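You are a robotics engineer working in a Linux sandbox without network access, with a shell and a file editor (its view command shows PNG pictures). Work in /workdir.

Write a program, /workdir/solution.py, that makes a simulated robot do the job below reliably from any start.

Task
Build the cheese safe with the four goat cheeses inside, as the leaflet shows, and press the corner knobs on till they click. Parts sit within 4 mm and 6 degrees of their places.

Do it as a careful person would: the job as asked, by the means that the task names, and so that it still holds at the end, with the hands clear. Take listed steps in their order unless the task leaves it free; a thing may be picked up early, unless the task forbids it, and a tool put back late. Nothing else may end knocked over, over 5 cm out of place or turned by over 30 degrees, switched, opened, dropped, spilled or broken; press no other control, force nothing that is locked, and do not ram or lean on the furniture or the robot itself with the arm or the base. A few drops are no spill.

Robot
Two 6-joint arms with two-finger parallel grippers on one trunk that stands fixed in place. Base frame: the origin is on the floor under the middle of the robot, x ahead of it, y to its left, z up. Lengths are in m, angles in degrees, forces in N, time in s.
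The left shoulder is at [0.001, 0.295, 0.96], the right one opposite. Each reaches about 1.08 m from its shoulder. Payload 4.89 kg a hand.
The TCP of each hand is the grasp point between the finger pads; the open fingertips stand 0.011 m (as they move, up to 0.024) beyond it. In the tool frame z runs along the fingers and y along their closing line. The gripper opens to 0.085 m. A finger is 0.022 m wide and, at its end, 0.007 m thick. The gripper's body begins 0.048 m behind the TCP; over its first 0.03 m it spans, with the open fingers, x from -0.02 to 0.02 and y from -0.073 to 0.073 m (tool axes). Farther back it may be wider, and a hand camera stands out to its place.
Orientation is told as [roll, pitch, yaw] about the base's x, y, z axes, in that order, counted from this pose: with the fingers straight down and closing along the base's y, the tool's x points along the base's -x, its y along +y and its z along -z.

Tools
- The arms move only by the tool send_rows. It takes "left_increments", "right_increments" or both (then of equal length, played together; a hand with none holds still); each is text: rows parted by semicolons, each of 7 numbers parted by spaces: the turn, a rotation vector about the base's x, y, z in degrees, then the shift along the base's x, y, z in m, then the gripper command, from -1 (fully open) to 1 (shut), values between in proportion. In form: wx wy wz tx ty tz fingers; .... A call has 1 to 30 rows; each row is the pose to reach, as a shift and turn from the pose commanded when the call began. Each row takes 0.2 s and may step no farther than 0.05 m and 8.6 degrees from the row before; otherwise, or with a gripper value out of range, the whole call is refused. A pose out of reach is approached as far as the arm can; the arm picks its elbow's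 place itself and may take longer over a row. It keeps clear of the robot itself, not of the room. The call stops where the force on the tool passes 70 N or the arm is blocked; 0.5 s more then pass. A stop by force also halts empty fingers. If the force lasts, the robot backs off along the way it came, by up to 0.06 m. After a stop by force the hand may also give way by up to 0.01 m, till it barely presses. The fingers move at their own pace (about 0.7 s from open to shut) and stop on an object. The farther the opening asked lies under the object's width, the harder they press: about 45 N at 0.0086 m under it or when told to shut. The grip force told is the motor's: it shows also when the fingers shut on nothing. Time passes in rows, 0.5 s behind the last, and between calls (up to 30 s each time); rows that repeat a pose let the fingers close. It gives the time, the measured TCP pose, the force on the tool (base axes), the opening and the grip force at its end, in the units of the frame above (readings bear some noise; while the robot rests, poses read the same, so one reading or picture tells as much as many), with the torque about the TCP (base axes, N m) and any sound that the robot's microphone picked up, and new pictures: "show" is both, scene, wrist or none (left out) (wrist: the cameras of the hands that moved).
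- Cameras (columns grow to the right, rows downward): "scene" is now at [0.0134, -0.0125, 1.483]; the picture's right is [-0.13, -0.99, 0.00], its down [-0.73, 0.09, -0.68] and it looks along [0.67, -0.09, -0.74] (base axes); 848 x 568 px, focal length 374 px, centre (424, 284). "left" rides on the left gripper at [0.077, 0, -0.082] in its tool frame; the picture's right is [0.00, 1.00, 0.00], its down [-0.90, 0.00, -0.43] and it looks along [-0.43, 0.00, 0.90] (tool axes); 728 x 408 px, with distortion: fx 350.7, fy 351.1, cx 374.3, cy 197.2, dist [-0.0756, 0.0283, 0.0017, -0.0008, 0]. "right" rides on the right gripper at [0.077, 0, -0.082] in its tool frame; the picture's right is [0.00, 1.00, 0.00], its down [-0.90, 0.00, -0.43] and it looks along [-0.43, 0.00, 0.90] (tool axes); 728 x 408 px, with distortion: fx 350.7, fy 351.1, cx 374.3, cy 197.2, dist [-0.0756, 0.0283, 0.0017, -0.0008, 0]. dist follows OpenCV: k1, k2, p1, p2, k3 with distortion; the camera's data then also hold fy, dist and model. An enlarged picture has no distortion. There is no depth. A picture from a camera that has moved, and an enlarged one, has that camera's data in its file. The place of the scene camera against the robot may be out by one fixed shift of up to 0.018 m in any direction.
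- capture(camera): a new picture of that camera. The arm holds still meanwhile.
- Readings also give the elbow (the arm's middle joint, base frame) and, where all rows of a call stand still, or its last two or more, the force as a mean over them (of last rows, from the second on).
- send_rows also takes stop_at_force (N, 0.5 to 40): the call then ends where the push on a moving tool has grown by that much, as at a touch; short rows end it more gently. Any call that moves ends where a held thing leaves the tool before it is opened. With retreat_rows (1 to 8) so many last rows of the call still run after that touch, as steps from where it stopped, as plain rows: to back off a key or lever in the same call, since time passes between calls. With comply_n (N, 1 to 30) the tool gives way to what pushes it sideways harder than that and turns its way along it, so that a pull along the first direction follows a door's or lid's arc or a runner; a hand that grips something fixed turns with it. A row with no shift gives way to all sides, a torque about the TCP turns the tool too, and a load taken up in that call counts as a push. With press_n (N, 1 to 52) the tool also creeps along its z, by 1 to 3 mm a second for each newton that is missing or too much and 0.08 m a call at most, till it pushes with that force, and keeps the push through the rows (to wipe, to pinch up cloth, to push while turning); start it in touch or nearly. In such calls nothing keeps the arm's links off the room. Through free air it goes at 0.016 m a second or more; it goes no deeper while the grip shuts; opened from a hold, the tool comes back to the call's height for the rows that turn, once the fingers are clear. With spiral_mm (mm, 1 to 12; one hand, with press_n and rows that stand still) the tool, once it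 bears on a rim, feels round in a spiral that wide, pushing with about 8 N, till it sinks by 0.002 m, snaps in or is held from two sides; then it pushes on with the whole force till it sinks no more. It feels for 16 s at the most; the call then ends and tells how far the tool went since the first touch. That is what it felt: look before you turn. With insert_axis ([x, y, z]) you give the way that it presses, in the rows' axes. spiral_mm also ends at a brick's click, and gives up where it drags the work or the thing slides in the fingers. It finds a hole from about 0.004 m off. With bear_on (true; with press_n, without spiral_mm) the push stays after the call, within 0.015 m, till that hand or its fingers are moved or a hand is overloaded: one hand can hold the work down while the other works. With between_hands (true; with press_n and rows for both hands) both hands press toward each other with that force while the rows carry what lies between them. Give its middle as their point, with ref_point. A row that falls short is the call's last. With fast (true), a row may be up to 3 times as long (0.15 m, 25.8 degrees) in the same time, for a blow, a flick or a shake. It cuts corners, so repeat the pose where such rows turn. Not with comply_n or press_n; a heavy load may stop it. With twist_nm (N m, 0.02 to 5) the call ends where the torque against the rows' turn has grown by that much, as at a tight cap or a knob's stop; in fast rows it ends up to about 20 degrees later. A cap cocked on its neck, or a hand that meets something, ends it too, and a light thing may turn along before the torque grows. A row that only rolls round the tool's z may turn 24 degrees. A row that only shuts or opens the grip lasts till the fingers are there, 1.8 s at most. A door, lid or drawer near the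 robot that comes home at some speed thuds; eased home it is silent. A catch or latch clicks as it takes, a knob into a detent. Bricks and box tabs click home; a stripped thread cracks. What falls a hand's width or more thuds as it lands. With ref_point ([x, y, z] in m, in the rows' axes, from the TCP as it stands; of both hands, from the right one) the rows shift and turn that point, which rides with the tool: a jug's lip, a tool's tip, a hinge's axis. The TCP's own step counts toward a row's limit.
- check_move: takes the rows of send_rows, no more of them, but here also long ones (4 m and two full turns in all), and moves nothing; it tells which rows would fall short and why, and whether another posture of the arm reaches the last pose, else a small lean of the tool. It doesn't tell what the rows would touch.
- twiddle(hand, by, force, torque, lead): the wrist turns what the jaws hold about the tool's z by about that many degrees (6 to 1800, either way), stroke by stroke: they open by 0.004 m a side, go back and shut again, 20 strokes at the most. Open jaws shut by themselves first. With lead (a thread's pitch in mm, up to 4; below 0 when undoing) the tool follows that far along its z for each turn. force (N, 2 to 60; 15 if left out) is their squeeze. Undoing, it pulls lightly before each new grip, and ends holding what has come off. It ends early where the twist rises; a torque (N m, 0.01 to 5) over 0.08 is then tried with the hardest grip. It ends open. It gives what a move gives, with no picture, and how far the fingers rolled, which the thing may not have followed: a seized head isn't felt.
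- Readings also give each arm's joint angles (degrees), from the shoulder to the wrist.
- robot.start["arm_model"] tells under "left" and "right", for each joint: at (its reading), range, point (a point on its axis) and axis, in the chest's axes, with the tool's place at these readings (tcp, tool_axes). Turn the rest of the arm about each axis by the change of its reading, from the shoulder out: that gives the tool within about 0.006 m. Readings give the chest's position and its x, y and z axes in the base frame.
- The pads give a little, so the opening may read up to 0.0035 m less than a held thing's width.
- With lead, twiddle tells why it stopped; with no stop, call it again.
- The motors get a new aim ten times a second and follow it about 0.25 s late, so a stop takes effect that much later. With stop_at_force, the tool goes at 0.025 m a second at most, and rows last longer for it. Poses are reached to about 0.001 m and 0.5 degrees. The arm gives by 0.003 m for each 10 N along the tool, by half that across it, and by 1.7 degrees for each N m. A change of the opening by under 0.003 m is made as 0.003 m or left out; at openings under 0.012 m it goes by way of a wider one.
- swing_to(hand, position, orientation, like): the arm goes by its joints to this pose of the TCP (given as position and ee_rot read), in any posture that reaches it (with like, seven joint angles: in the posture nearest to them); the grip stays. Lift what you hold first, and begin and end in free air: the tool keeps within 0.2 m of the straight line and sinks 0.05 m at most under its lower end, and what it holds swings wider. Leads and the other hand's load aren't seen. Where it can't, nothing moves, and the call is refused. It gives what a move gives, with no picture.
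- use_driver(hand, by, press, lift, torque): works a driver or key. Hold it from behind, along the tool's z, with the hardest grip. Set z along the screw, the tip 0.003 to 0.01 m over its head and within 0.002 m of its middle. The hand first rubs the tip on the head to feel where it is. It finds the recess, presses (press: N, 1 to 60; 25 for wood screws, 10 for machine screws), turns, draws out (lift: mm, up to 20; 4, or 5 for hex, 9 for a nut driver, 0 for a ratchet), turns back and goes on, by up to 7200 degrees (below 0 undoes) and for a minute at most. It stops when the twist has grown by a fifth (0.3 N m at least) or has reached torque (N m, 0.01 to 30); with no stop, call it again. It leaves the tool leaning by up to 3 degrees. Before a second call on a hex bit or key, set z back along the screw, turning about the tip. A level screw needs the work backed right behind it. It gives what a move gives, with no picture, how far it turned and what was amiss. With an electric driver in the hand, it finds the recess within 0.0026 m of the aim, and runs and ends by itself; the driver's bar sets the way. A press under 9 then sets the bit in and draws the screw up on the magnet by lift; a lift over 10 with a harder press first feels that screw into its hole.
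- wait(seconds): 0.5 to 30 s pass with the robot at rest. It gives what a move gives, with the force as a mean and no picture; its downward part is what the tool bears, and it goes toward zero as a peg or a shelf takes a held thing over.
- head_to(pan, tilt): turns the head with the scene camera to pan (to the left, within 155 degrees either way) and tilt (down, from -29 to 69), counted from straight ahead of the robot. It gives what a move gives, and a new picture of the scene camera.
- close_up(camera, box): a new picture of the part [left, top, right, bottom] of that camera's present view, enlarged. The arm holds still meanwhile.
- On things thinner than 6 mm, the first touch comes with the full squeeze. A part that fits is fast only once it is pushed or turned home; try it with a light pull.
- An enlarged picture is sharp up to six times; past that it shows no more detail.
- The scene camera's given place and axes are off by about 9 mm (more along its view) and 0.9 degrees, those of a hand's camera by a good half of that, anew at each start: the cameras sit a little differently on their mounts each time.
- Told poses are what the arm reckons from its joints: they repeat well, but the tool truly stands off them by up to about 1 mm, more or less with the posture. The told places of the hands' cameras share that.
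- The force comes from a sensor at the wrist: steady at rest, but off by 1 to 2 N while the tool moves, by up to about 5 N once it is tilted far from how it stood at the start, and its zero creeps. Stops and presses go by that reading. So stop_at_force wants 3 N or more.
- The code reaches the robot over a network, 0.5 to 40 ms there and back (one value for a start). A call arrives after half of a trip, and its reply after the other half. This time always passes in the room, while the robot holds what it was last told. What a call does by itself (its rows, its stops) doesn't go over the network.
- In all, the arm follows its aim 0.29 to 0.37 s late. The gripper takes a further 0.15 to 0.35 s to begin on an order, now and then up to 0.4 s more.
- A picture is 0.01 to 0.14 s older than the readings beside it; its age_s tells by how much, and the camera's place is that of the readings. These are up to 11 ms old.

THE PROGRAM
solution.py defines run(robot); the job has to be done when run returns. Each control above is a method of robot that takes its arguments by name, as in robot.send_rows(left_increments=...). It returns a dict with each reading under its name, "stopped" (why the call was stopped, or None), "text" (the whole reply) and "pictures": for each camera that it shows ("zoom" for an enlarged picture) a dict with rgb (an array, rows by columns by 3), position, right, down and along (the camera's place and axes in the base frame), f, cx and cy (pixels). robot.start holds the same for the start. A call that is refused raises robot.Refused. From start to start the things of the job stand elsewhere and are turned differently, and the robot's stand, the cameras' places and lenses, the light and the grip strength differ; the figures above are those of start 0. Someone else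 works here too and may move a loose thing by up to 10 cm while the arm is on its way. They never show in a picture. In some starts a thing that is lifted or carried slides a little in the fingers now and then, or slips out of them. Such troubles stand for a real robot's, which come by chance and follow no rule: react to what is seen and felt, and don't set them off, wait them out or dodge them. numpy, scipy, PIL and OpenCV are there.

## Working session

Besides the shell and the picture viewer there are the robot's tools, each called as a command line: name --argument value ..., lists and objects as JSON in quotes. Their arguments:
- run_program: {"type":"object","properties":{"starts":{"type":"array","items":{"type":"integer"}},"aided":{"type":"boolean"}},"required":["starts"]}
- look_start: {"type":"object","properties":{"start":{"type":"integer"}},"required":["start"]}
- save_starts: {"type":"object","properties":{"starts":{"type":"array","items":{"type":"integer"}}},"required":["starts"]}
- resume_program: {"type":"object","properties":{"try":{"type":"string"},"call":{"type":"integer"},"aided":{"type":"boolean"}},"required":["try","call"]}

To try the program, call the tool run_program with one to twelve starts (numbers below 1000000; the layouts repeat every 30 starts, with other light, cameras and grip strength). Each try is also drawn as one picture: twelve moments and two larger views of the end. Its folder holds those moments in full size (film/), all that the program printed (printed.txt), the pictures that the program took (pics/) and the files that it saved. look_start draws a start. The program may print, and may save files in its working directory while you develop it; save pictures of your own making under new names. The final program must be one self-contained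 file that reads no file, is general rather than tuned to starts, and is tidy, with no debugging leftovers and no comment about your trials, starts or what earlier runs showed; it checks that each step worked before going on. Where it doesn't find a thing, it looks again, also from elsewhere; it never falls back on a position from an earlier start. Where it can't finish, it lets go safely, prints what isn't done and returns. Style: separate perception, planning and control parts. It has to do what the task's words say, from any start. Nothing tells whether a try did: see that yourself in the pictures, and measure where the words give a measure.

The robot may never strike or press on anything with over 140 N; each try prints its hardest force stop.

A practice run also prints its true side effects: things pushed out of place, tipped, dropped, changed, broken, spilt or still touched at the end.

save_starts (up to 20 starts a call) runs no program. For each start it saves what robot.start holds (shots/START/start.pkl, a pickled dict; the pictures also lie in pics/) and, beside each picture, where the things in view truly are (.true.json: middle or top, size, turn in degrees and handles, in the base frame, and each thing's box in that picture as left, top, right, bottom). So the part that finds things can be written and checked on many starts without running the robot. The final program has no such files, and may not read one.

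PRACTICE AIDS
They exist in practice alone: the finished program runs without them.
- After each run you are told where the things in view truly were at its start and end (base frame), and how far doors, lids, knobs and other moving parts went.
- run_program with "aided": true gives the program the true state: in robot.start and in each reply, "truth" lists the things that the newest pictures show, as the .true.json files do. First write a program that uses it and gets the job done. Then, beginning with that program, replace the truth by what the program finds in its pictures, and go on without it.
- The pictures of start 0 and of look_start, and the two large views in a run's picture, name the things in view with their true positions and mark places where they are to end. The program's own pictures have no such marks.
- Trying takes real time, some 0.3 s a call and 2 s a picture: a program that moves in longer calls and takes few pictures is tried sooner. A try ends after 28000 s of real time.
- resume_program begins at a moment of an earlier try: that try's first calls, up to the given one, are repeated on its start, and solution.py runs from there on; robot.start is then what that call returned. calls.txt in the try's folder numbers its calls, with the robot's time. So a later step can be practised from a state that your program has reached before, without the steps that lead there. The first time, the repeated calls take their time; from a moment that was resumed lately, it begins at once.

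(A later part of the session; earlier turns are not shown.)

```bash
cd /workdir; cat src/38*.py src/40*.py
```

```text
@dataclass(eq=False)
class Part:
    kind: Kind
    pose: np.ndarray


@functools.lru_cache(maxsize=None)
def skeleton(posts, roofed):
    """The floor with the posts in the given slots, and perhaps the roof: what the safe is measured by."""
    pieces = [POST.shape.moved(POST.slots[slot]) for slot in posts]
    return sum(pieces + [ROOF.shape.moved(ROOF.slots[0])] * roofed, FLOOR.shape)


class World:
    """What is known of the table: the board, the safe so far, and the parts that are still loose."""

    BOARD_THICKNESS = 0.004
    STRAY = 0.12  # how far around its last place a thing is looked for

    def __init__(self, board):
        self.set_board(board)
        self.built = []   # (kind, slot) of each part in the safe
        self.loose = []
        self.stands = []  # a Part for each stand, of the kind that it is for

    def set_board(self, board):
        """Takes the table as flat at the board's height, and all behind the board as the leaflet's."""
        back = board.ys[1]
        table = block(1.5, 1.5, -0.1, 0)
        leaflet = Solid([(x, back + y, z) for x in (-0.6, 0.6)
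                         for y, z in ((0, 0), (0.05, 0.28), (0.3, 0.28), (0.3, 0))])
        self.board, self.floor = board, board.pose.copy()
        self.surroundings = (Shape([table, leaflet]), board.pose)

    def free_slots(self, kind):
        return [slot for slot in range(len(kind.slots)) if (kind, slot) not in self.built]

    def loose_parts(self, kind):
        return [part for part in self.loose if part.kind is kind]

    def missing(self, kind):
        return len(self.free_slots(kind)) - len(self.loose_parts(kind))

    def lose(self, part):
        self.loose = [other for other in self.loose if other is not part]

    def unknown(self):
        """The room over the board in which a missing part may stand, as a list of bodies."""
        heights = [kind.height for kind in LEAFLET_STEPS if self.missing(kind)]
        return [(Shape([box(self.board.xs, self.board.ys, (0, max(heights)))]), self.board.pose)] if heights else []

    def levels(self, kind):
        """The heights over the board of the tops that a stray part may stand on."""
        tops = (FLOOR_TOP, RACK_TOP, ROOF_TOP - WALL_TOP) if self.free_slots(ROOF) else (ROOF_TOP,)
        return (0.0, -self.BOARD_THICKNESS, *(() if kind.stand else tops))

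    def skeleton(self):
        return skeleton(tuple(sorted(slot for kind, slot in self.built if kind is POST)), (ROOF, 0) in self.built)

    def contents(self):
        """The bodies in the safe that don't belong to its skeleton."""
        return [(kind.body, self.floor @ kind.slots[slot]) for kind, slot in self.built
                if kind not in (POST, ROOF)]

    def around(self, without=None):
        """The bodies around the safe, save for one part and the stand that it is in."""
        stands = [stand for stand in self.stands if without is None or distance(stand.pose, without.pose) > 0.02]
        return ([(part.kind.body, part.pose) for part in self.loose if part is not without]
                + [(stand.kind.stand, stand.pose) for stand in stands])

    def bodies(self, without=None):
        """All bodies on the board, save for a loose part or a (kind, slot) in the safe."""
        built = [(kind.body, self.floor @ kind.slots[slot]) for kind, slot in self.built if (kind, slot) != without]
        return [(FLOOR.body, self.floor), *built, *self.around(without if isinstance(without, Part) else None)]

    def align(self, views):
        sights = [(self.skeleton(), self.floor, [*self.contents(), *self.around()]),
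                  *((part.kind.shape, part.pose, self.bodies(part)) for part in self.loose)]
        for view in views:
            align(view, sights)

    def find(self, kind, count, views, area, without=None):
        own = [stand.pose for stand in self.stands if stand.kind is kind]
        others = [body for body in self.bodies(without) if not any(body[1] is pose for pose in own)]
        return find(kind, count, views, area, others)

    def search(self, kind, views, levels=(0.0,)):
        """Adds the loose parts of a kind that are still missing, standing at one of these heights."""
        front, back = self.board.ys
        for level in levels:
            area = Area(self.board.pose @ shift(level * Z), self.board.xs, (front - 0.04, back + 0.06))
            for fit in self.find(kind, self.missing(kind), views, area) if self.missing(kind) else ():
                self.loose.append(Part(kind, fit.pose))
                if kind.stand and all(distance(fit.pose, stand.pose) > 0.02 for stand in self.stands):
                    self.stands.append(Part(kind, fit.pose))

    def measure_loose(self, part, views):
        """Fits a loose part anew, also round about in case it was moved. If it is gone, it counts as missing."""
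        fit = measure_surely(part.kind, part.pose, views, self.bodies(part))
        if fit.quality < 0.8:
            area = Area(part.pose, (-self.STRAY, self.STRAY), (-self.STRAY, self.STRAY))
            found = self.find(part.kind, 1, views, area, part)
            fit = max([fit, *found], key=lambda fit: fit.quality)
        if fit.convincing and (part.kind is not FRONT or abs(yaw_of(inverse(part.pose) @ fit.pose)) < 60):
            part.pose = fit.pose
        else:
            self.lose(part)
        return fit

    def read_label(self, views):
        """Turns the loose front panel the way that its label shows; tells whether the views show that."""
        for part in self.loose_parts(FRONT):
            poses = part.pose, part.pose @ turn(180 * Z)
            evidence = [label_evidence(pose, views, self.bodies(part)) for pose in poses]
            note("label", evidence)
            part.pose = poses[np.argmax(evidence)]
            return max(evidence) > 0.05
        return False

    def take_stock(self, kind, floor, views):
        """Checks the slots of a kind against the views. A part that is off its place counts as loose."""
        spread = (0.003, 0.003, 0.0015, 0.5, 0.5, 2 * bool(kind.symmetry))
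        for slot, seat in enumerate(kind.slots):
            filled = (kind, slot) in self.built
            if not filled and not self.missing(kind):
                continue
            fit = fit_shape(kind.shape, floor @ seat, views, spread, self.bodies((kind, slot)),
                            reaches=(0.006, 0.003, 0.0015, 0.001))
            note("placed", kind.name, fit, floor @ seat, slot)
            if fit.length < 3000 * kind.shape.radius or 0.4 < fit.quality < 0.7:
                continue
            rotation, vector = difference(floor @ seat, fit.pose)
            sits = fit.convincing and np.linalg.norm(vector) < 0.003 and np.linalg.norm(rotation) < 4
            self.built = [entry for entry in self.built if entry != (kind, slot)]
            if sits and (filled or kind is not KNOB):
                self.built.append((kind, slot))
            elif fit.convincing:
                self.loose.append(Part(kind, levelled(fit.pose)))

    def measure_safe(self, views, taken_up=None, held=()):
        """Fits the safe, also round about in case it was moved.

        The pose's slight tilt is the wrist's, and holds for these views alone.
        """

        def fitted(guess, doubt, reaches):
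            moved = guess @ inverse(self.floor)
            others = [*((shape, moved @ pose) for shape, pose in self.contents()),
                      *self.around(taken_up), *held]
            return fit_shape(self.skeleton(), guess, views, (doubt, doubt, 0.0007, 0.25, 0.25, 250 * doubt), others,
                             reaches=reaches)

        fit = fitted(self.floor, 0.002, (0.004, 0.002, 0.001))
        if fit.quality < 0.7:
            kind, level = (FLOOR, 0) if self.free_slots(ROOF) else (ROOF, WALL_TOP)
            area = Area(self.floor @ shift(level * Z), (-self.STRAY, self.STRAY), (-self.STRAY, self.STRAY))
            for _, pose in spot(kind, views, area, 5):
                quarter = 90 * (yaw_of(inverse(self.floor) @ pose) > 45)
                found = fitted(pose @ shift(-level * Z) @ turn(-quarter * Z), 0.006, (0.012, 0.006, 0.003, 0.001))
                if found.length > 300 and found.quality > max(fit.quality + 0.1, 0.7):
                    fit = found
        if fit.convincing:
            self.floor = levelled(fit.pose)
            self.floor[2, 3] = self.board.pose[2, 3]
        return fit


def measure_held(kind, grip, tool, views, others):
    """Fits the part in the hand, which may have slid along the pads or turned between them."""
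    guess = tool @ inverse(grip)
    upward = guess[:3, 2]
    closing = unit(np.cross(upward, np.cross(tool[:3, 1], upward)))
    pads = frame(np.column_stack([np.cross(closing, upward), closing, upward]), apply(guess, kind.hold.height * Z))
    twist = 0.5 if kind.symmetry else 0

    def fitted(along, down, swing):
        slid = pads @ shift((along, 0, -down)) @ turn(swing * Y) @ inverse(pads)
        return fit_shape(kind.shape, slid @ guess, views, (0.0012, 0.0005, 0.0008, 0.25, 0.6, twist), others,
                         axes=slid @ pads, reaches=(0.003, 0.0015, 0.001, 0.0006))

    firm = fitted(0, 0, 0)
    if firm.quality > 0.87:
        return firm
    starts = [*itertools.product((0,), (0, 0.004, 0.008, 0.012), (-6, -3, 0, 3, 6)),
              *itertools.product((-0.013, -0.008, -0.004, 0.004, 0.008, 0.013), (0, 0.005), (0,))]
    slipped = max((fitted(*start) for start in starts), key=lambda fit: fit.quality)
    return slipped if slipped.quality > firm.quality + 0.06 else firm


# ======================================================================================
# Planning
# ======================================================================================

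ROW_SHIFT, ROW_TURN = 0.045, 8.2
HOVER = 0.012


def raised(pose, height):
    return shift(height * Z) @ pose


def backed_off(tool, length):
    return tool @ shift(-length * Z)


def stand_off(kind):
    """How far behind its grasp the hand stops to look at a part."""
    return kind.height - kind.hold.height + kind.hold.depth + 0.035


def entry_height(kind):
    """How far above its place a part is brought through the open air."""
    return HOVER + (PIN_TOP - FLOOR_TOP if kind in (PANEL, FRONT) else kind.travel)


def leaning(spin, lean):
    """The tool turned about the upright, with its fingers leaning away from the camera's side."""
    return turn(spin * Z) @ turn(-lean * Y) @ DOWN


@functools.lru_cache(maxsize=None)
def grips(kind):
    """The tool's poses in the part's frame, by spin and lean, and the leans."""
    hold = kind.hold
    leans = np.arange(hold.leans[0], hold.leans[1] + 1, 5)
    drops = hold.depth * np.cos(np.radians(leans)) + FINGER_HALF_WIDTH * np.abs(np.sin(np.radians(leans)))
    heights = np.maximum(hold.height, hold.lowest + drops)
    return np.array([[backed_off(raised(leaning(spin, lean), height), fingertip(hold.width) - hold.depth)
                      for lean, height in zip(leans, heights)]
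                     for spin in np.arange(0, 360, hold.step)]), leans


class Kinematics:
    """The arm's joints for poses of the tool, in the posture that it starts in."""

    LINK_RADIUS = 0.05

    def __init__(self, start, side):
        model = start["arm_model"][side]
        points = np.array(model["point"]) + start["chest position"]
        sideways = np.array(model["axis"][1])
        tcp = np.array(model["tcp"]) + start["chest position"]
        forward = np.array(model["axis"][6])
        self.shoulder = np.array([*points[0, :2], points[1, 2]])
        self.offset = (points[5] - self.shoulder) @ sideways
        self.span = sum(np.linalg.norm(np.cross(points[b] - points[a], sideways)) for a, b in ((1, 3), (3, 4)))
        self.tool = (tcp - points[5]) @ forward
        self.wrist = np.linalg.norm(tcp - self.tool * forward - points[5])
        self.roll_limit = model["range"][6][1] - 5

    def solve(self, tools):
        """For each pose: the reach to spare, the tool's spin with its turns counted, and points in the arm."""
        axes = tools[..., :3, :3]
        centre = tools[..., :3, 3] - self.tool * axes[..., 2]
        x, y, _ = np.moveaxis(centre - self.shoulder, -1, 0)
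        heading = np.arctan2(y, x) - np.arcsin(np.clip(self.offset / np.hypot(x, y), -1, 1))
        sideways = np.stack([-np.sin(heading), np.cos(heading), 0 * heading], axis=-1)
        ahead = unit(np.cross(axes[..., 2], sideways))
        bend = centre - self.wrist * ahead
        forearm = bend - self.offset * sideways
        roll = np.degrees(np.arctan2((axes[..., 1] * ahead).sum(-1), -(axes[..., 0] * ahead).sum(-1)))
        spare = self.span - np.linalg.norm(forearm - self.shoulder, axis=-1)
        joints = [centre + 0.07 * axes[..., 2], centre, bend, forearm, (2 * forearm + self.shoulder) / 3]
        links = [a + share * (b - a) for a, b in zip(joints, joints[1:]) for share in (0, 0.33, 0.67)]
        return (np.where(np.abs(roll) < self.roll_limit, spare, -1), np.degrees(heading) - roll,
                np.stack(links, axis=-2))

    def coordinates(self, tool):
        """Position, lean (a level rotation vector) and spin; straight lines in these suit the wrist."""
        upward = -tool[:3, 2]
        lean = unit(np.cross(Z, upward)) * angle_between(Z, upward)
        spin = yaw_of(turn(-lean) @ tool @ DOWN)
        spin += 360 * np.round((self.solve(tool)[1] - spin) / 360)
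        return np.array([*tool[:3, 3], *lean[:2], spin])

    @staticmethod
    def poses(coordinates):
        rotations = (Rotation.from_rotvec(coordinates[:, 3:] * (1, 1, 0), degrees=True)
                     * Rotation.from_rotvec(coordinates[:, 3:] * Z, degrees=True)).as_matrix()
        return np.array([frame(rotation, place) for rotation, place in zip(rotations, coordinates[:, :3])]) @ DOWN


class Obstacles:
    """Bodies to keep clear of, with their faces in the base frame."""

    def __init__(self, bodies):
        self.solids = []
        for shape, pose in bodies:
            for solid in shape.solids:
                normals = solid.planes[:, :3] @ pose[:3, :3].T
                corners = apply(pose, solid.corners)
                self.solids.append((normals, solid.planes[:, 3] - normals @ pose[:3, 3],
                                    corners.min(axis=0), corners.max(axis=0)))

    def gaps(self, points, far):
        """How far each point is from the nearest body, up to far."""
        flat = points.reshape(-1, 3)
        gaps = np.full(len(flat), far)
        columns = flat.T.copy()
        for normals, offsets, low, high in self.solids:
            near = np.flatnonzero(columns[2] < high[2] + far)
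            for axis in (0, 1):
                values = columns[axis, near]
                near = near[(values > low[axis] - far) & (values < high[axis] + far)]
            gaps[near] = np.minimum(gaps[near], (flat[near] @ normals.T + offsets).max(axis=1))
        return gaps.reshape(points.shape[:-1])


@dataclass
class Job:
    """One part to be put into one slot."""

    part: Part
    slot: int
    grip: np.ndarray  # the tool in the part's frame
    seat: np.ndarray  # the part in the floor's frame

    @property
    def kind(self):
        return self.part.kind

    def hover(self, floor):
        """The tool's pose from which the camera sees both the part and its place."""
        above = raised(floor @ self.seat @ self.grip, entry_height(self.kind))
        return shift(-self.kind.aside * unit(above[:3, 0] * (X + Y))) @ above


class Planner:
    """Chooses grasps, viewpoints and routes that the arm reaches without touching anything."""

    SPARE_REACH = 0.006
    IMPOSSIBLE = 1e4

    def __init__(self, kinematics, world):
        self.kinematics = kinematics
        self.world = world

    def obstacles(self, without=None, extra=()):
        return Obstacles([self.world.surroundings, *self.world.bodies(without), *extra])

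    def lift(self, part):
        """How far a part has to be raised to get clear of the safe, its stand or the board."""
        kind, place = part.kind, apply(inverse(self.world.floor), part.pose[:3, 3])
        if np.abs(place[:2]).max() < FLOOR.half_width:
            return max(0, kind.slots[0][2, 3] + entry_height(kind) - place[2] - 0.003)
        return max(0, HOVER + (kind.stand.corners[:, 2].max() if kind.stand else 0) - place[2])

    def clearance(self, tools, skin, obstacles, far=0.025):
        """The least gap of the skin (points in the tool's frame) and the arm; -1 where out of reach."""
        spare, _, links = self.kinematics.solve(tools)
        reached = spare > self.SPARE_REACH
        points = skin @ tools[reached, :3, :3].swapaxes(-1, -2) + tools[reached, None, :3, 3]
        radius = self.kinematics.LINK_RADIUS
        gaps = np.full(spare.shape, -1.0)
        gaps[reached] = np.minimum(obstacles.gaps(points, far).min(axis=-1),
                                   obstacles.gaps(links[reached], far + radius).min(axis=-1) - radius)
        return gaps

    def grip_costs(self, kind, pose, rise, obstacles):
        """How bad each grip is for a part that stands at the pose and is lifted or lowered by rise."""
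        tools = pose @ grips(kind)[0]
        stages = [tools, *(backed_off(tools, length) for length in (0.008, 0.025, stand_off(kind))),
                  raised(tools, rise)]
        spare = np.min([self.kinematics.solve(stage)[0] for stage in stages], axis=0)
        costs = np.where(spare > self.SPARE_REACH, 1500 * np.maximum(0.03 - spare, 0), self.IMPOSSIBLE)
        for index, stage in enumerate(stages[:-1]):
            possible = costs < self.IMPOSSIBLE
            gaps = self.clearance(stage[possible], hand(kind.hold.opening).skin, obstacles, 0.008)
            costs[possible] += np.where(gaps > 0.002, 2000 * (0.008 - gaps) * (index > 0), self.IMPOSSIBLE)
        return costs, self.kinematics.solve(tools)[1]

    def jobs(self, kind, here):
        """Ways to put a loose part of this kind into a free slot, the best first.

        Parts are shared out so that the last slot can still be filled when the others are.
        """
        world, (tools, leans) = self.world, grips(kind)
        parts, slots = world.loose_parts(kind), world.free_slots(kind)
        picks = [self.grip_costs(kind, part.pose, self.lift(part), self.obstacles()) for part in parts]
        places = [self.grip_costs(kind, world.floor @ kind.slots[slot], entry_height(kind), self.obstacles(
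            extra=[(kind.body, world.floor @ kind.slots[other]) for other in slots])) for slot in slots]
        turns = np.arange(0, 360, kind.symmetry or kind.hold.step)
        spin_now = self.kinematics.solve(here)[1]
        totals = np.empty((len(parts), len(slots), len(turns), *tools.shape[:2]))
        for i, j, k in np.ndindex(totals.shape[:3]):
            pick_cost, pick_spin = picks[i]
            place_cost, place_spin = (np.roll(values, -round(turns[k] / kind.hold.step), axis=0)
                                      for values in places[j])
            totals[i, j, k] = (pick_cost + place_cost + np.abs(leans) + 0.3 * np.abs(place_spin - pick_spin)
                               + 0.05 * np.abs(pick_spin - spin_now))
        shared = np.full(totals.shape[:2], 500.0)
        shared[linear_sum_assignment(np.minimum(totals.min(axis=(2, 3, 4)), self.IMPOSSIBLE))] = 0
        totals += shared[:, :, None, None, None]
        for flat in np.argsort(totals, axis=None)[:60]:
            i, j, k, spin, lean = np.unravel_index(flat, totals.shape)
            if totals.flat[flat] < self.IMPOSSIBLE:
                note("job", kind.name, slots[j], turns[k], spin * kind.hold.step, leans[lean], totals.flat[flat])
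                yield Job(parts[i], slots[j], tools[spin, lean], kind.slots[slots[j]] @ turn(turns[k] * Z))

    def choose(self, kind, here):
        """The best job whose part can also be carried to its slot, or None."""
        for job in self.jobs(kind, here):
            lifted = raised(job.part.pose @ job.grip, self.lift(job.part))
            if self.carry_route(job, lifted, job.hover(self.world.floor)):
                return job
        return None

    def carry_route(self, job, start, goal):
        skin = np.vstack([hand(job.kind.hold.width).skin, apply(inverse(job.grip), job.kind.body.skin)])
        obstacles = self.obstacles(job.part, [(job.kind.stand, stand.pose) for stand in self.world.stands
                                              if stand.kind is job.kind])
        return self.route(start, goal, skin, obstacles)

    def viewpoint(self, target, heading, lean, obstacles):
        """A pose high over the target with the camera on it, at about that heading and lean; or None."""
        swings, tilts, heights = np.array(list(itertools.product(
            np.arange(-180, 180, 15), np.arange(-20, 41, 10), (0.3, 0.27, 0.24)))).T
        tools = np.array([leaning(heading + swing, tilt) for swing, tilt in zip(swings, tilts)])
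        cameras, sights = tools[:, :3, :3] @ CAMERA_PLACE, tools[:, :3, :3] @ turn(-17 * Y)[:3, 2]
        tools[:, :3, 3] = target - cameras + sights * ((heights + cameras[:, 2]) / sights[:, 2])[:, None]
        gaps = self.clearance(tools, hand(FULL_OPENING).skin, obstacles)
        usable = (gaps > 0.02) & (self.kinematics.solve(tools)[0] > 0.015)
        costs = 0.3 * np.abs(swings) + np.abs(tilts - lean) - 300 * heights + self.IMPOSSIBLE * ~usable
        return tools[np.argmin(costs)] if usable.any() else None

    def detours(self, start, goal):
        """Lines of corners from start to goal: straight, over the top, and round about."""
        yield np.array([start, goal])
        upward = np.eye(6)[2]
        for top in max(start[2], goal[2]) + np.arange(0, 0.25, 0.02):
            above = [end + (top - end[2]) * upward for end in (start, goal)]
            yield np.array([start, *above, goal])
            yield np.array([start, above[0], goal + min(0.03, top - goal[2]) * upward, goal])
            yield np.array([start, start + min(0.03, top - start[2]) * upward, above[1], goal])
        generator = np.random.default_rng(0)
        for _ in range(400):
            rises = generator.uniform(0, 0.16, 2) * generator.integers(0, 2, 2)
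            vias = start + np.sort(generator.uniform(-0.3, 1.3, 2)).clip(0, 1)[:, None] * (goal - start)
            vias[:, :2] += generator.normal(0, 0.06, 2) + generator.normal(0, 0.03, (2, 2))
            vias[:, 2] += generator.uniform(0, 0.18)
            yield np.array([start, start + rises[0] * upward, *vias, goal + rises[1] * upward, goal])

    def route(self, start, goal, skin, obstacles):
        """The rows of a quick way from start to goal with room to spare, or None."""
        ends = self.kinematics.coordinates(start), self.kinematics.coordinates(goal)
        end_gaps = self.clearance(np.array([start, goal]), skin, obstacles)
        best, best_cost = None, np.inf
        for rows in sorted((to_rows(line) for line in self.detours(*ends)), key=len):
            if len(rows) > best_cost:
                break
            steps = np.arange(0, len(rows) - 0.99, 0.25)
            samples = np.column_stack([np.interp(steps, np.arange(len(rows)), column) for column in rows.T])
            tools = self.kinematics.poses(samples)
            if self.kinematics.solve(tools[1:])[0].min() < self.SPARE_REACH:
                continue
            gaps = self.clearance(tools, skin, obstacles)
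            unavoidable = np.minimum(*(gap + 0.25 * np.linalg.norm(samples[:, :3] - end[:3], axis=1)
                                       for gap, end in zip(end_gaps, ends)))
            room = np.min(gaps[gaps < unavoidable - 0.001], initial=0.025)
            cost = len(rows) + 800 * (0.025 - room)
            if room > 0.005 and cost < best_cost:
                best, best_cost = rows, cost
                note("route", len(rows), round(room, 3))
        return None if best is None else list(self.kinematics.poses(best[1:]))


def to_rows(line):
    """Cuts a line of corners into rows; the arm waits a row at each sharp corner so as not to cut it."""
    rows, previous = [line[0]], np.zeros(3)
    for start, end in zip(line, line[1:]):
        step = end - start
        size = max(np.linalg.norm(step[:3]) / ROW_SHIFT, np.linalg.norm(step[3:]) / ROW_TURN)
        if size < 0.01:
            continue
        if previous.any() and angle_between(previous, step[:3]) > 35:
            rows.append(start)
        rows += list(np.linspace(start, end, int(np.ceil(size)) + 1)[1:])
        previous = step[:3]
    return np.array(rows + [line[-1]] * (len(rows) == 1))
```

```bash
cd /workdir; cat src/50*.py src/60*.py
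```

```text
# ======================================================================================
# Control
# ======================================================================================

class Mishap(Exception):
    """A step went wrong; the text says how."""


def steps(start, goal, length=0.049):
    """The poses of a straight move, no farther apart than a row may be."""
    rotation, vector = difference(start, goal)
    count = int(np.ceil(max(np.linalg.norm(vector) / length, np.linalg.norm(rotation) / 8.5, 0.5)))
    return [displaced(start, rotation * share, vector * share) for share in np.arange(1, count + 1) / count]


def nearest_on(line, pose):
    """The pose on a line of poses that is nearest to this one."""
    options = []
    for start, end in zip(line, line[1:]):
        rotation, vector = difference(start, end)
        share = np.clip((pose - start)[:3, 3] @ vector / max(vector @ vector, 1e-12), 0, 1)
        options.append(displaced(start, share * rotation, share * vector))
    return min(options, key=lambda option: distance(option, pose))


class Arm:
    """One arm with its gripper and its camera."""

    CALL_ROWS = 30

    def __init__(self, robot, side):
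        self.robot = robot
        self.side = side
        self.readings = robot.start
        self.aim = self.pose  # the commanded pose, which rows count from
        self.opening = FULL_OPENING
        self.mount = np.eye(4)
        self.clicks = 0

    def reading(self, name):
        return self.readings[f"{self.side}_{name}"]

    @property
    def pose(self):
        rotation = Rotation.from_euler("xyz", self.reading("ee_rot"), degrees=True)
        return frame(rotation.as_matrix(), self.reading("position")) @ DOWN

    @property
    def width(self):
        return self.reading("gripper_width")

    def holds(self, kind, force=1.0):
        return abs(self.width - kind.hold.width) < 0.003 and self.reading("gripper_force") > force

    def play(self, *poses, **options):
        """Moves through the poses, and tells whether that went without a stop."""
        rows = [row for a, b in zip([self.aim, *poses], poses) for row in steps(a, b)]
        fingers_command = 1 - 2 * self.opening / FULL_OPENING
        start = self.aim
        for first in range(0, len(rows), self.CALL_ROWS):
            batch = rows[first:first + self.CALL_ROWS]
            text = ";".join(" ".join(f"{value:.5f}" for value in np.r_[(*difference(start, row), fingers_command)])
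                            for row in batch)
            self.readings = self.robot.send_rows(**{f"{self.side}_increments": text}, **options)
            self.clicks += "click" in self.readings["text"].lower()
            if self.readings["stopped"]:
                self._reckon_aim(nearest_on([start, *batch], self.pose))
                return False
            start = batch[-1]
        self._reckon_aim(start)
        return True

    def _reckon_aim(self, expected):
        """The joints stick a little, so small misses are taken over only in part."""
        rotation, vector = difference(expected, self.pose)
        share = 0.25 if np.linalg.norm(vector) < 0.003 and np.linalg.norm(rotation) < 1.5 else 1
        self.aim = displaced(expected, share * rotation, share * vector)

    def move(self, *poses):
        """Moves through the poses, in what should be free air."""
        for way in (poses, poses[-1:]):
            if not self.play(*way):
                raise Mishap(f"the arm was {self.readings['stopped']}")
            if distance(self.pose, poses[-1]) < 0.003:
                return
        raise Mishap("the arm fell short of its aim")

    def push_down(self, goal, force):
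        """Goes over the goal and down to it and beyond, until something bears that force."""
        self.play(raised(goal, self.aim[2, 3] - goal[2, 3]), raised(goal, -0.004 - 0.0005 * force),
                  stop_at_force=force)
        return self.pose[2, 3] - goal[2, 3]

    def set_opening(self, opening):
        self.opening = opening
        self.play(self.aim)

    def look(self):
        picture = self.robot.capture(camera=self.side)["pictures"][self.side]
        return View(picture, self.mount, [(fingers(round(self.width, 3)), self.pose)])


class Builder:
    """Carries out the leaflet's steps, and checks each."""

    PARKED = shift((0.45, 0.35, 1.1)) @ DOWN
    # Places along the board, with the camera's heading and lean, from which it is overlooked.
    STATIONS = ((0.03, 30, 10), (0.28, 60, 10), (0.12, 135, 0), (-0.15, 165, 0), (-0.31, 105, 0))
    MORE_STATIONS = ((-0.3, 45, 10), (-0.1, 20, 10), (0.2, 10, 10), (0.4, 45, 20), (0, 90, 0))
    SEARCH_ORDER = (ROOF, RACK, CHEESE, FRONT, PANEL, POST, KNOB)
    # For each new look at a part that hasn't gone in: where around its place it is tried.
    PROBES = (((0, 0),), ((0, 0), (1.5, 0), (-1.5, 0), (0, 1.5), (0, -1.5)),
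              ((0, 0), (1.7, 1.7), (-1.7, -1.7), (1.7, -1.7), (-1.7, 1.7), (3, 0), (-3, 0), (0, 3), (0, -3)),
              ((0, 0),))
    PATIENCE = 8  # mishaps with one kind of part

    def __init__(self, robot):
        self.robot = robot
        self.arm = Arm(robot, "right")
        self.kinematics = Kinematics(robot.start, "right")
        self.world = self.planner = None
        self.job = None  # the job whose part is between the fingers

    def build(self):
        Arm(self.robot, "left").move(self.PARKED)
        self.survey()
        for kind in LEAFLET_STEPS:
            self.fill(kind)
        self.review(KNOB)
        self.fill(KNOB)

    def unfinished(self):
        """The parts that aren't in their places, in words."""
        counts = [(kind, len(self.world.free_slots(kind) if self.world else kind.slots)) for kind in LEAFLET_STEPS]
        return ", ".join(f"{count} x {kind.name}" for kind, count in counts if count)

    def fill(self, kind):
        """Puts in all the parts of one kind."""
        mishaps = 0
        while self.world.free_slots(kind):
            note("checkpoint", self)
            try:
                self.pick(kind)
                self.place(self.job)
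            except Mishap as mishap:
                mishaps += 1
                self.let_go()
                if mishaps > self.PATIENCE:
                    raise
                print(f"Trying again: {mishap}.")
                note("mishap", str(mishap))
                self.review(kind)

    # ---- Looking ----

    def find_work(self):
        """The board, roughly, from the head's camera."""
        for direction in (None, (0, 45), (-30, 45), (30, 45)):
            reply = (self.robot.capture(camera="scene") if direction is None
                     else self.robot.head_to(pan=direction[0], tilt=direction[1]))
            view = View(reply["pictures"]["scene"])
            floor = find_floor(view)
            if floor is not None:
                return find_board([view], floor)
        raise Mishap("the safe's floor wasn't found")

    def travel(self, goal, opening, obstacles):
        route = self.planner.route(self.arm.aim, goal, hand(max(opening, self.arm.opening)).skin, obstacles)
        if route is None:
            raise Mishap("there is no free way for the hand")
        self.arm.opening = opening
        self.arm.move(*route)

    def overlook(self, along, heading, lean):
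        """A view of the board at this place along it, from above whatever is missing and may stand there."""
        board, obstacles = self.world.board, self.planner.obstacles(extra=self.world.unknown())
        goal = self.planner.viewpoint(apply(board.pose, along * X), yaw_of(board.pose) + heading, lean, obstacles)
        if goal is None:
            raise Mishap("the board can't be overlooked")
        self.travel(goal, FULL_OPENING, obstacles)
        return self.arm.look()

    def calibrate(self, views):
        """Measures the safe's floor, and by it the true place of the hand's camera."""
        for view in views:
            floor = find_floor(view)
            if floor is not None:
                self.arm.mount, fit = fit_mount(FLOOR.shape, floor, views)
                note("mount", self.arm.mount, fit)
                if fit.convincing:
                    return levelled(fit.pose)
        raise Mishap("the safe's floor couldn't be measured from near by")

    def survey(self):
        """Finds the board, the safe's floor and all the parts."""
        self.world = world = World(self.find_work())
        self.planner = Planner(self.kinematics, world)
        views = [self.overlook(*station) for station in self.STATIONS]
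        world.set_board(find_board(views, self.calibrate(views)))
        for station in (*self.MORE_STATIONS, None):
            for kind in self.SEARCH_ORDER:
                if kind in (ROOF, POST):
                    world.align(views)
                world.search(kind, views)
            if world.read_label(views) and not world.unknown() or station is None:
                break
            views.append(self.overlook(*station))
        note("surveyed", world)

    def look_for(self, kind):
        """Finds the missing parts of a kind: from where the hand is, then from the nearest stations."""
        world = self.world
        along = apply(inverse(world.board.pose), self.arm.pose[:3, 3])[0]
        views = [self.arm.look()]
        for station in sorted(self.STATIONS + self.MORE_STATIONS, key=lambda station: abs(station[0] - along)):
            world.align(views[-1:])
            world.search(kind, views[-3:], world.levels(kind))
            if not world.missing(kind) and (kind is not FRONT or world.read_label(views)):
                return
            views.append(self.overlook(*station))
        raise Mishap(f"a {kind.name} isn't to be found")

    def review(self, kind):
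        """Looks from above at where the safe stands, and at which parts of this kind are in it."""
        for heading in (60, 120, 15):
            along = apply(inverse(self.world.board.pose), self.world.floor[:3, 3])[0]
            views = [self.overlook(along, heading, 0)]
            fit = self.world.measure_safe(views)
            if fit.convincing:
                self.world.take_stock(kind, fit.pose, views)
                return
        raise Mishap("the safe isn't to be found")

    # ---- Taking a part ----

    def pick(self, kind):
        """Closes the fingers on a loose part of this kind, and makes it the job in hand."""
        arm, world = self.arm, self.world
        for _ in range(8):
            if world.missing(kind):
                self.look_for(kind)
            job = self.planner.choose(kind, arm.aim)
            if job is None:
                raise Mishap(f"no {kind.name} can be reached")
            expected = job.part.pose
            self.travel(backed_off(expected @ job.grip, stand_off(kind)), kind.hold.opening, self.planner.obstacles())
            fit = world.measure_loose(job.part, [arm.look()])
            note("loose", kind.name, fit, expected)
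            if fit.convincing and distance(expected, fit.pose) < 0.006 and abs(yaw_of(inverse(expected) @ fit.pose)) < 8:
                if self.grasp(job):
                    self.job = job
                    return
                self.release(kind, backed_off(fit.pose @ job.grip, stand_off(kind)))
                fit = world.measure_loose(job.part, [arm.look()])
                note("loose", kind.name, fit, expected)
        raise Mishap(f"no {kind.name} could be taken")

    def grasp(self, job):
        """Goes down round the part and closes the fingers; tells whether they hold it."""
        arm, kind = self.arm, job.kind
        grasp = job.part.pose @ job.grip
        if not arm.play(backed_off(grasp, stand_off(kind) - 0.02), grasp, stop_at_force=4):
            return False
        for squeeze in kind.hold.squeezes:
            if arm.opening != kind.hold.opening:
                arm.set_opening(kind.hold.opening)
            arm.set_opening(squeeze)
            if arm.holds(kind, force=2.5):
                rotation, vector = difference(np.eye(4), inverse(grasp) @ arm.pose)
                job.grip = job.grip @ displaced(np.eye(4), rotation * Y, vector * (X + Z))
                return True
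        return False

    def release(self, kind, goal=None):
        """Opens the fingers and draws the hand back along them."""
        arm = self.arm
        arm.opening, self.job = kind.hold.opening, None
        arm.move(arm.aim, *steps(arm.aim, backed_off(arm.aim, stand_off(kind)) if goal is None else goal, 0.025))

    def let_go(self):
        """Frees the hand; a part that it still holds is set down where it came from."""
        arm, job = self.arm, self.job
        if job is None:
            return
        if not arm.holds(job.kind):
            self.job = None
            self.world.lose(job.part)
            arm.set_opening(job.kind.hold.opening)
            return
        back = job.part.pose @ job.grip
        try:
            self.carry(job, raised(back, self.planner.lift(job.part)))
            self.lower(job, back, self.planner.lift(job.part) - HOVER, self.PROBES[1])
        except Mishap:
            arm.push_down(raised(arm.aim, back[2, 3] - arm.aim[2, 3]), 3)
            self.world.lose(job.part)
        self.release(job.kind)

    # ---- Putting it in ----

    def place(self, job):
        """Carries the part in hand to its slot, puts it in, and checks that it sits there."""
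        arm, world, kind = self.arm, self.world, job.kind
        self.carry(job, job.hover(world.floor))
        for probes in self.PROBES:
            seated = self.line_up(job)
            if self.lower(job, seated, kind.travel, probes if kind.travel else probes[:1]) and self.seat(job, seated):
                break
            arm.move(*steps(arm.aim, raised(seated, entry_height(kind)), 0.01), job.hover(world.floor))
        else:
            raise Mishap(f"the {kind.name} doesn't go in")
        world.lose(job.part)
        world.built.append((kind, job.slot))
        self.release(kind)
        views = [arm.look()]
        fit = world.measure_safe(views)
        world.take_stock(kind, fit.pose if fit.convincing else world.floor, views)
        if (kind, job.slot) not in world.built:
            raise Mishap(f"the {kind.name} didn't stay in its place")

    def carry(self, job, goal):
        """Lifts the part clear of what it stands in, and takes it to the goal."""
        arm = self.arm
        for _ in range(3):
            stands_at = arm.aim @ inverse(job.grip)
            lifted = raised(arm.aim, self.planner.lift(Part(job.kind, stands_at)))
            route = self.planner.carry_route(job, lifted, goal)
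            if route is None:
                raise Mishap(f"there is no free way for the {job.kind.name}")
            if arm.play(*steps(arm.aim, lifted, 0.008), lifted, *route, goal):
                return
            self.check_grip(job, arm.look())
        raise Mishap(f"the arm was {arm.readings['stopped']}")

    def check_grip(self, job, view):
        """Makes sure that the part is still in the hand, and measures how it sits there."""
        if not self.arm.holds(job.kind):
            raise Mishap(f"the {job.kind.name} has slipped out of the fingers")
        tool = self.arm.pose
        fit = measure_held(job.kind, job.grip, tool, [view], self.world.bodies(job.part))
        note("held", job, fit, tool, self.world)
        if fit.convincing:
            job.grip = inverse(fit.pose) @ tool

    def line_up(self, job):
        """Holds the part over its place by what the camera shows of both. Returns the tool's pose at the seat."""
        arm, world = self.arm, self.world
        for _ in range(4):
            view = arm.look()
            self.check_grip(job, view)
            safe = world.measure_safe([view], job.part, [(job.kind.body, arm.pose @ inverse(job.grip))])
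            note("safe", safe, job, arm.pose)
            if not safe.convincing:
                raise Mishap("the safe isn't where it was")
            hover = job.hover(safe.pose)
            rotation, vector = difference(arm.pose, hover)
            if np.linalg.norm(vector) < 0.005 and np.linalg.norm(rotation) < 2:
                break
            self.carry(job, hover)
        return safe.pose @ job.seat @ job.grip

    def lower(self, job, seated, travel, probes):
        """Lowers the part at each probe (mm aside) in turn; tells whether it got past the rim of its place."""
        arm, kind = self.arm, job.kind
        if np.linalg.norm((arm.aim - seated)[:2, 3]) > 0.01:
            arm.move(raised(seated, arm.aim[2, 3] - seated[2, 3]))
        for probe in probes:
            gap = arm.push_down(shift(self.world.floor[:3, :2] @ probe / 1000) @ seated, kind.force)
            note("gap", kind.name, probe, gap)
            if not arm.holds(kind):
                raise Mishap(f"the {kind.name} has slipped out of the fingers")
            if gap < max(travel - 0.004, 0.0025):
                return True
            arm.move(raised(arm.aim, 0.006))
        return False

    def seat(self, job, seated):
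        """Presses the part home where it needs that, and tells whether it is there."""
        arm, kind = self.arm, job.kind
        gap, clicks = arm.pose[2, 3] - seated[2, 3], arm.clicks
        if kind is KNOB or kind.travel and gap > 0.001:
            gap = arm.push_down(raised(arm.aim, seated[2, 3] - arm.aim[2, 3]), kind.press)
            note("pressed", kind.name, gap, arm.clicks - clicks)
        return gap < 0.0025


def run(robot):
    builder = Builder(robot)
    try:
        builder.build()
    except Mishap as mishap:
        print(f"Stopped because {mishap}. Not in place: {builder.unfinished() or 'nothing that is known of'}.")
    else:
        print("The cheese safe is built.")
```

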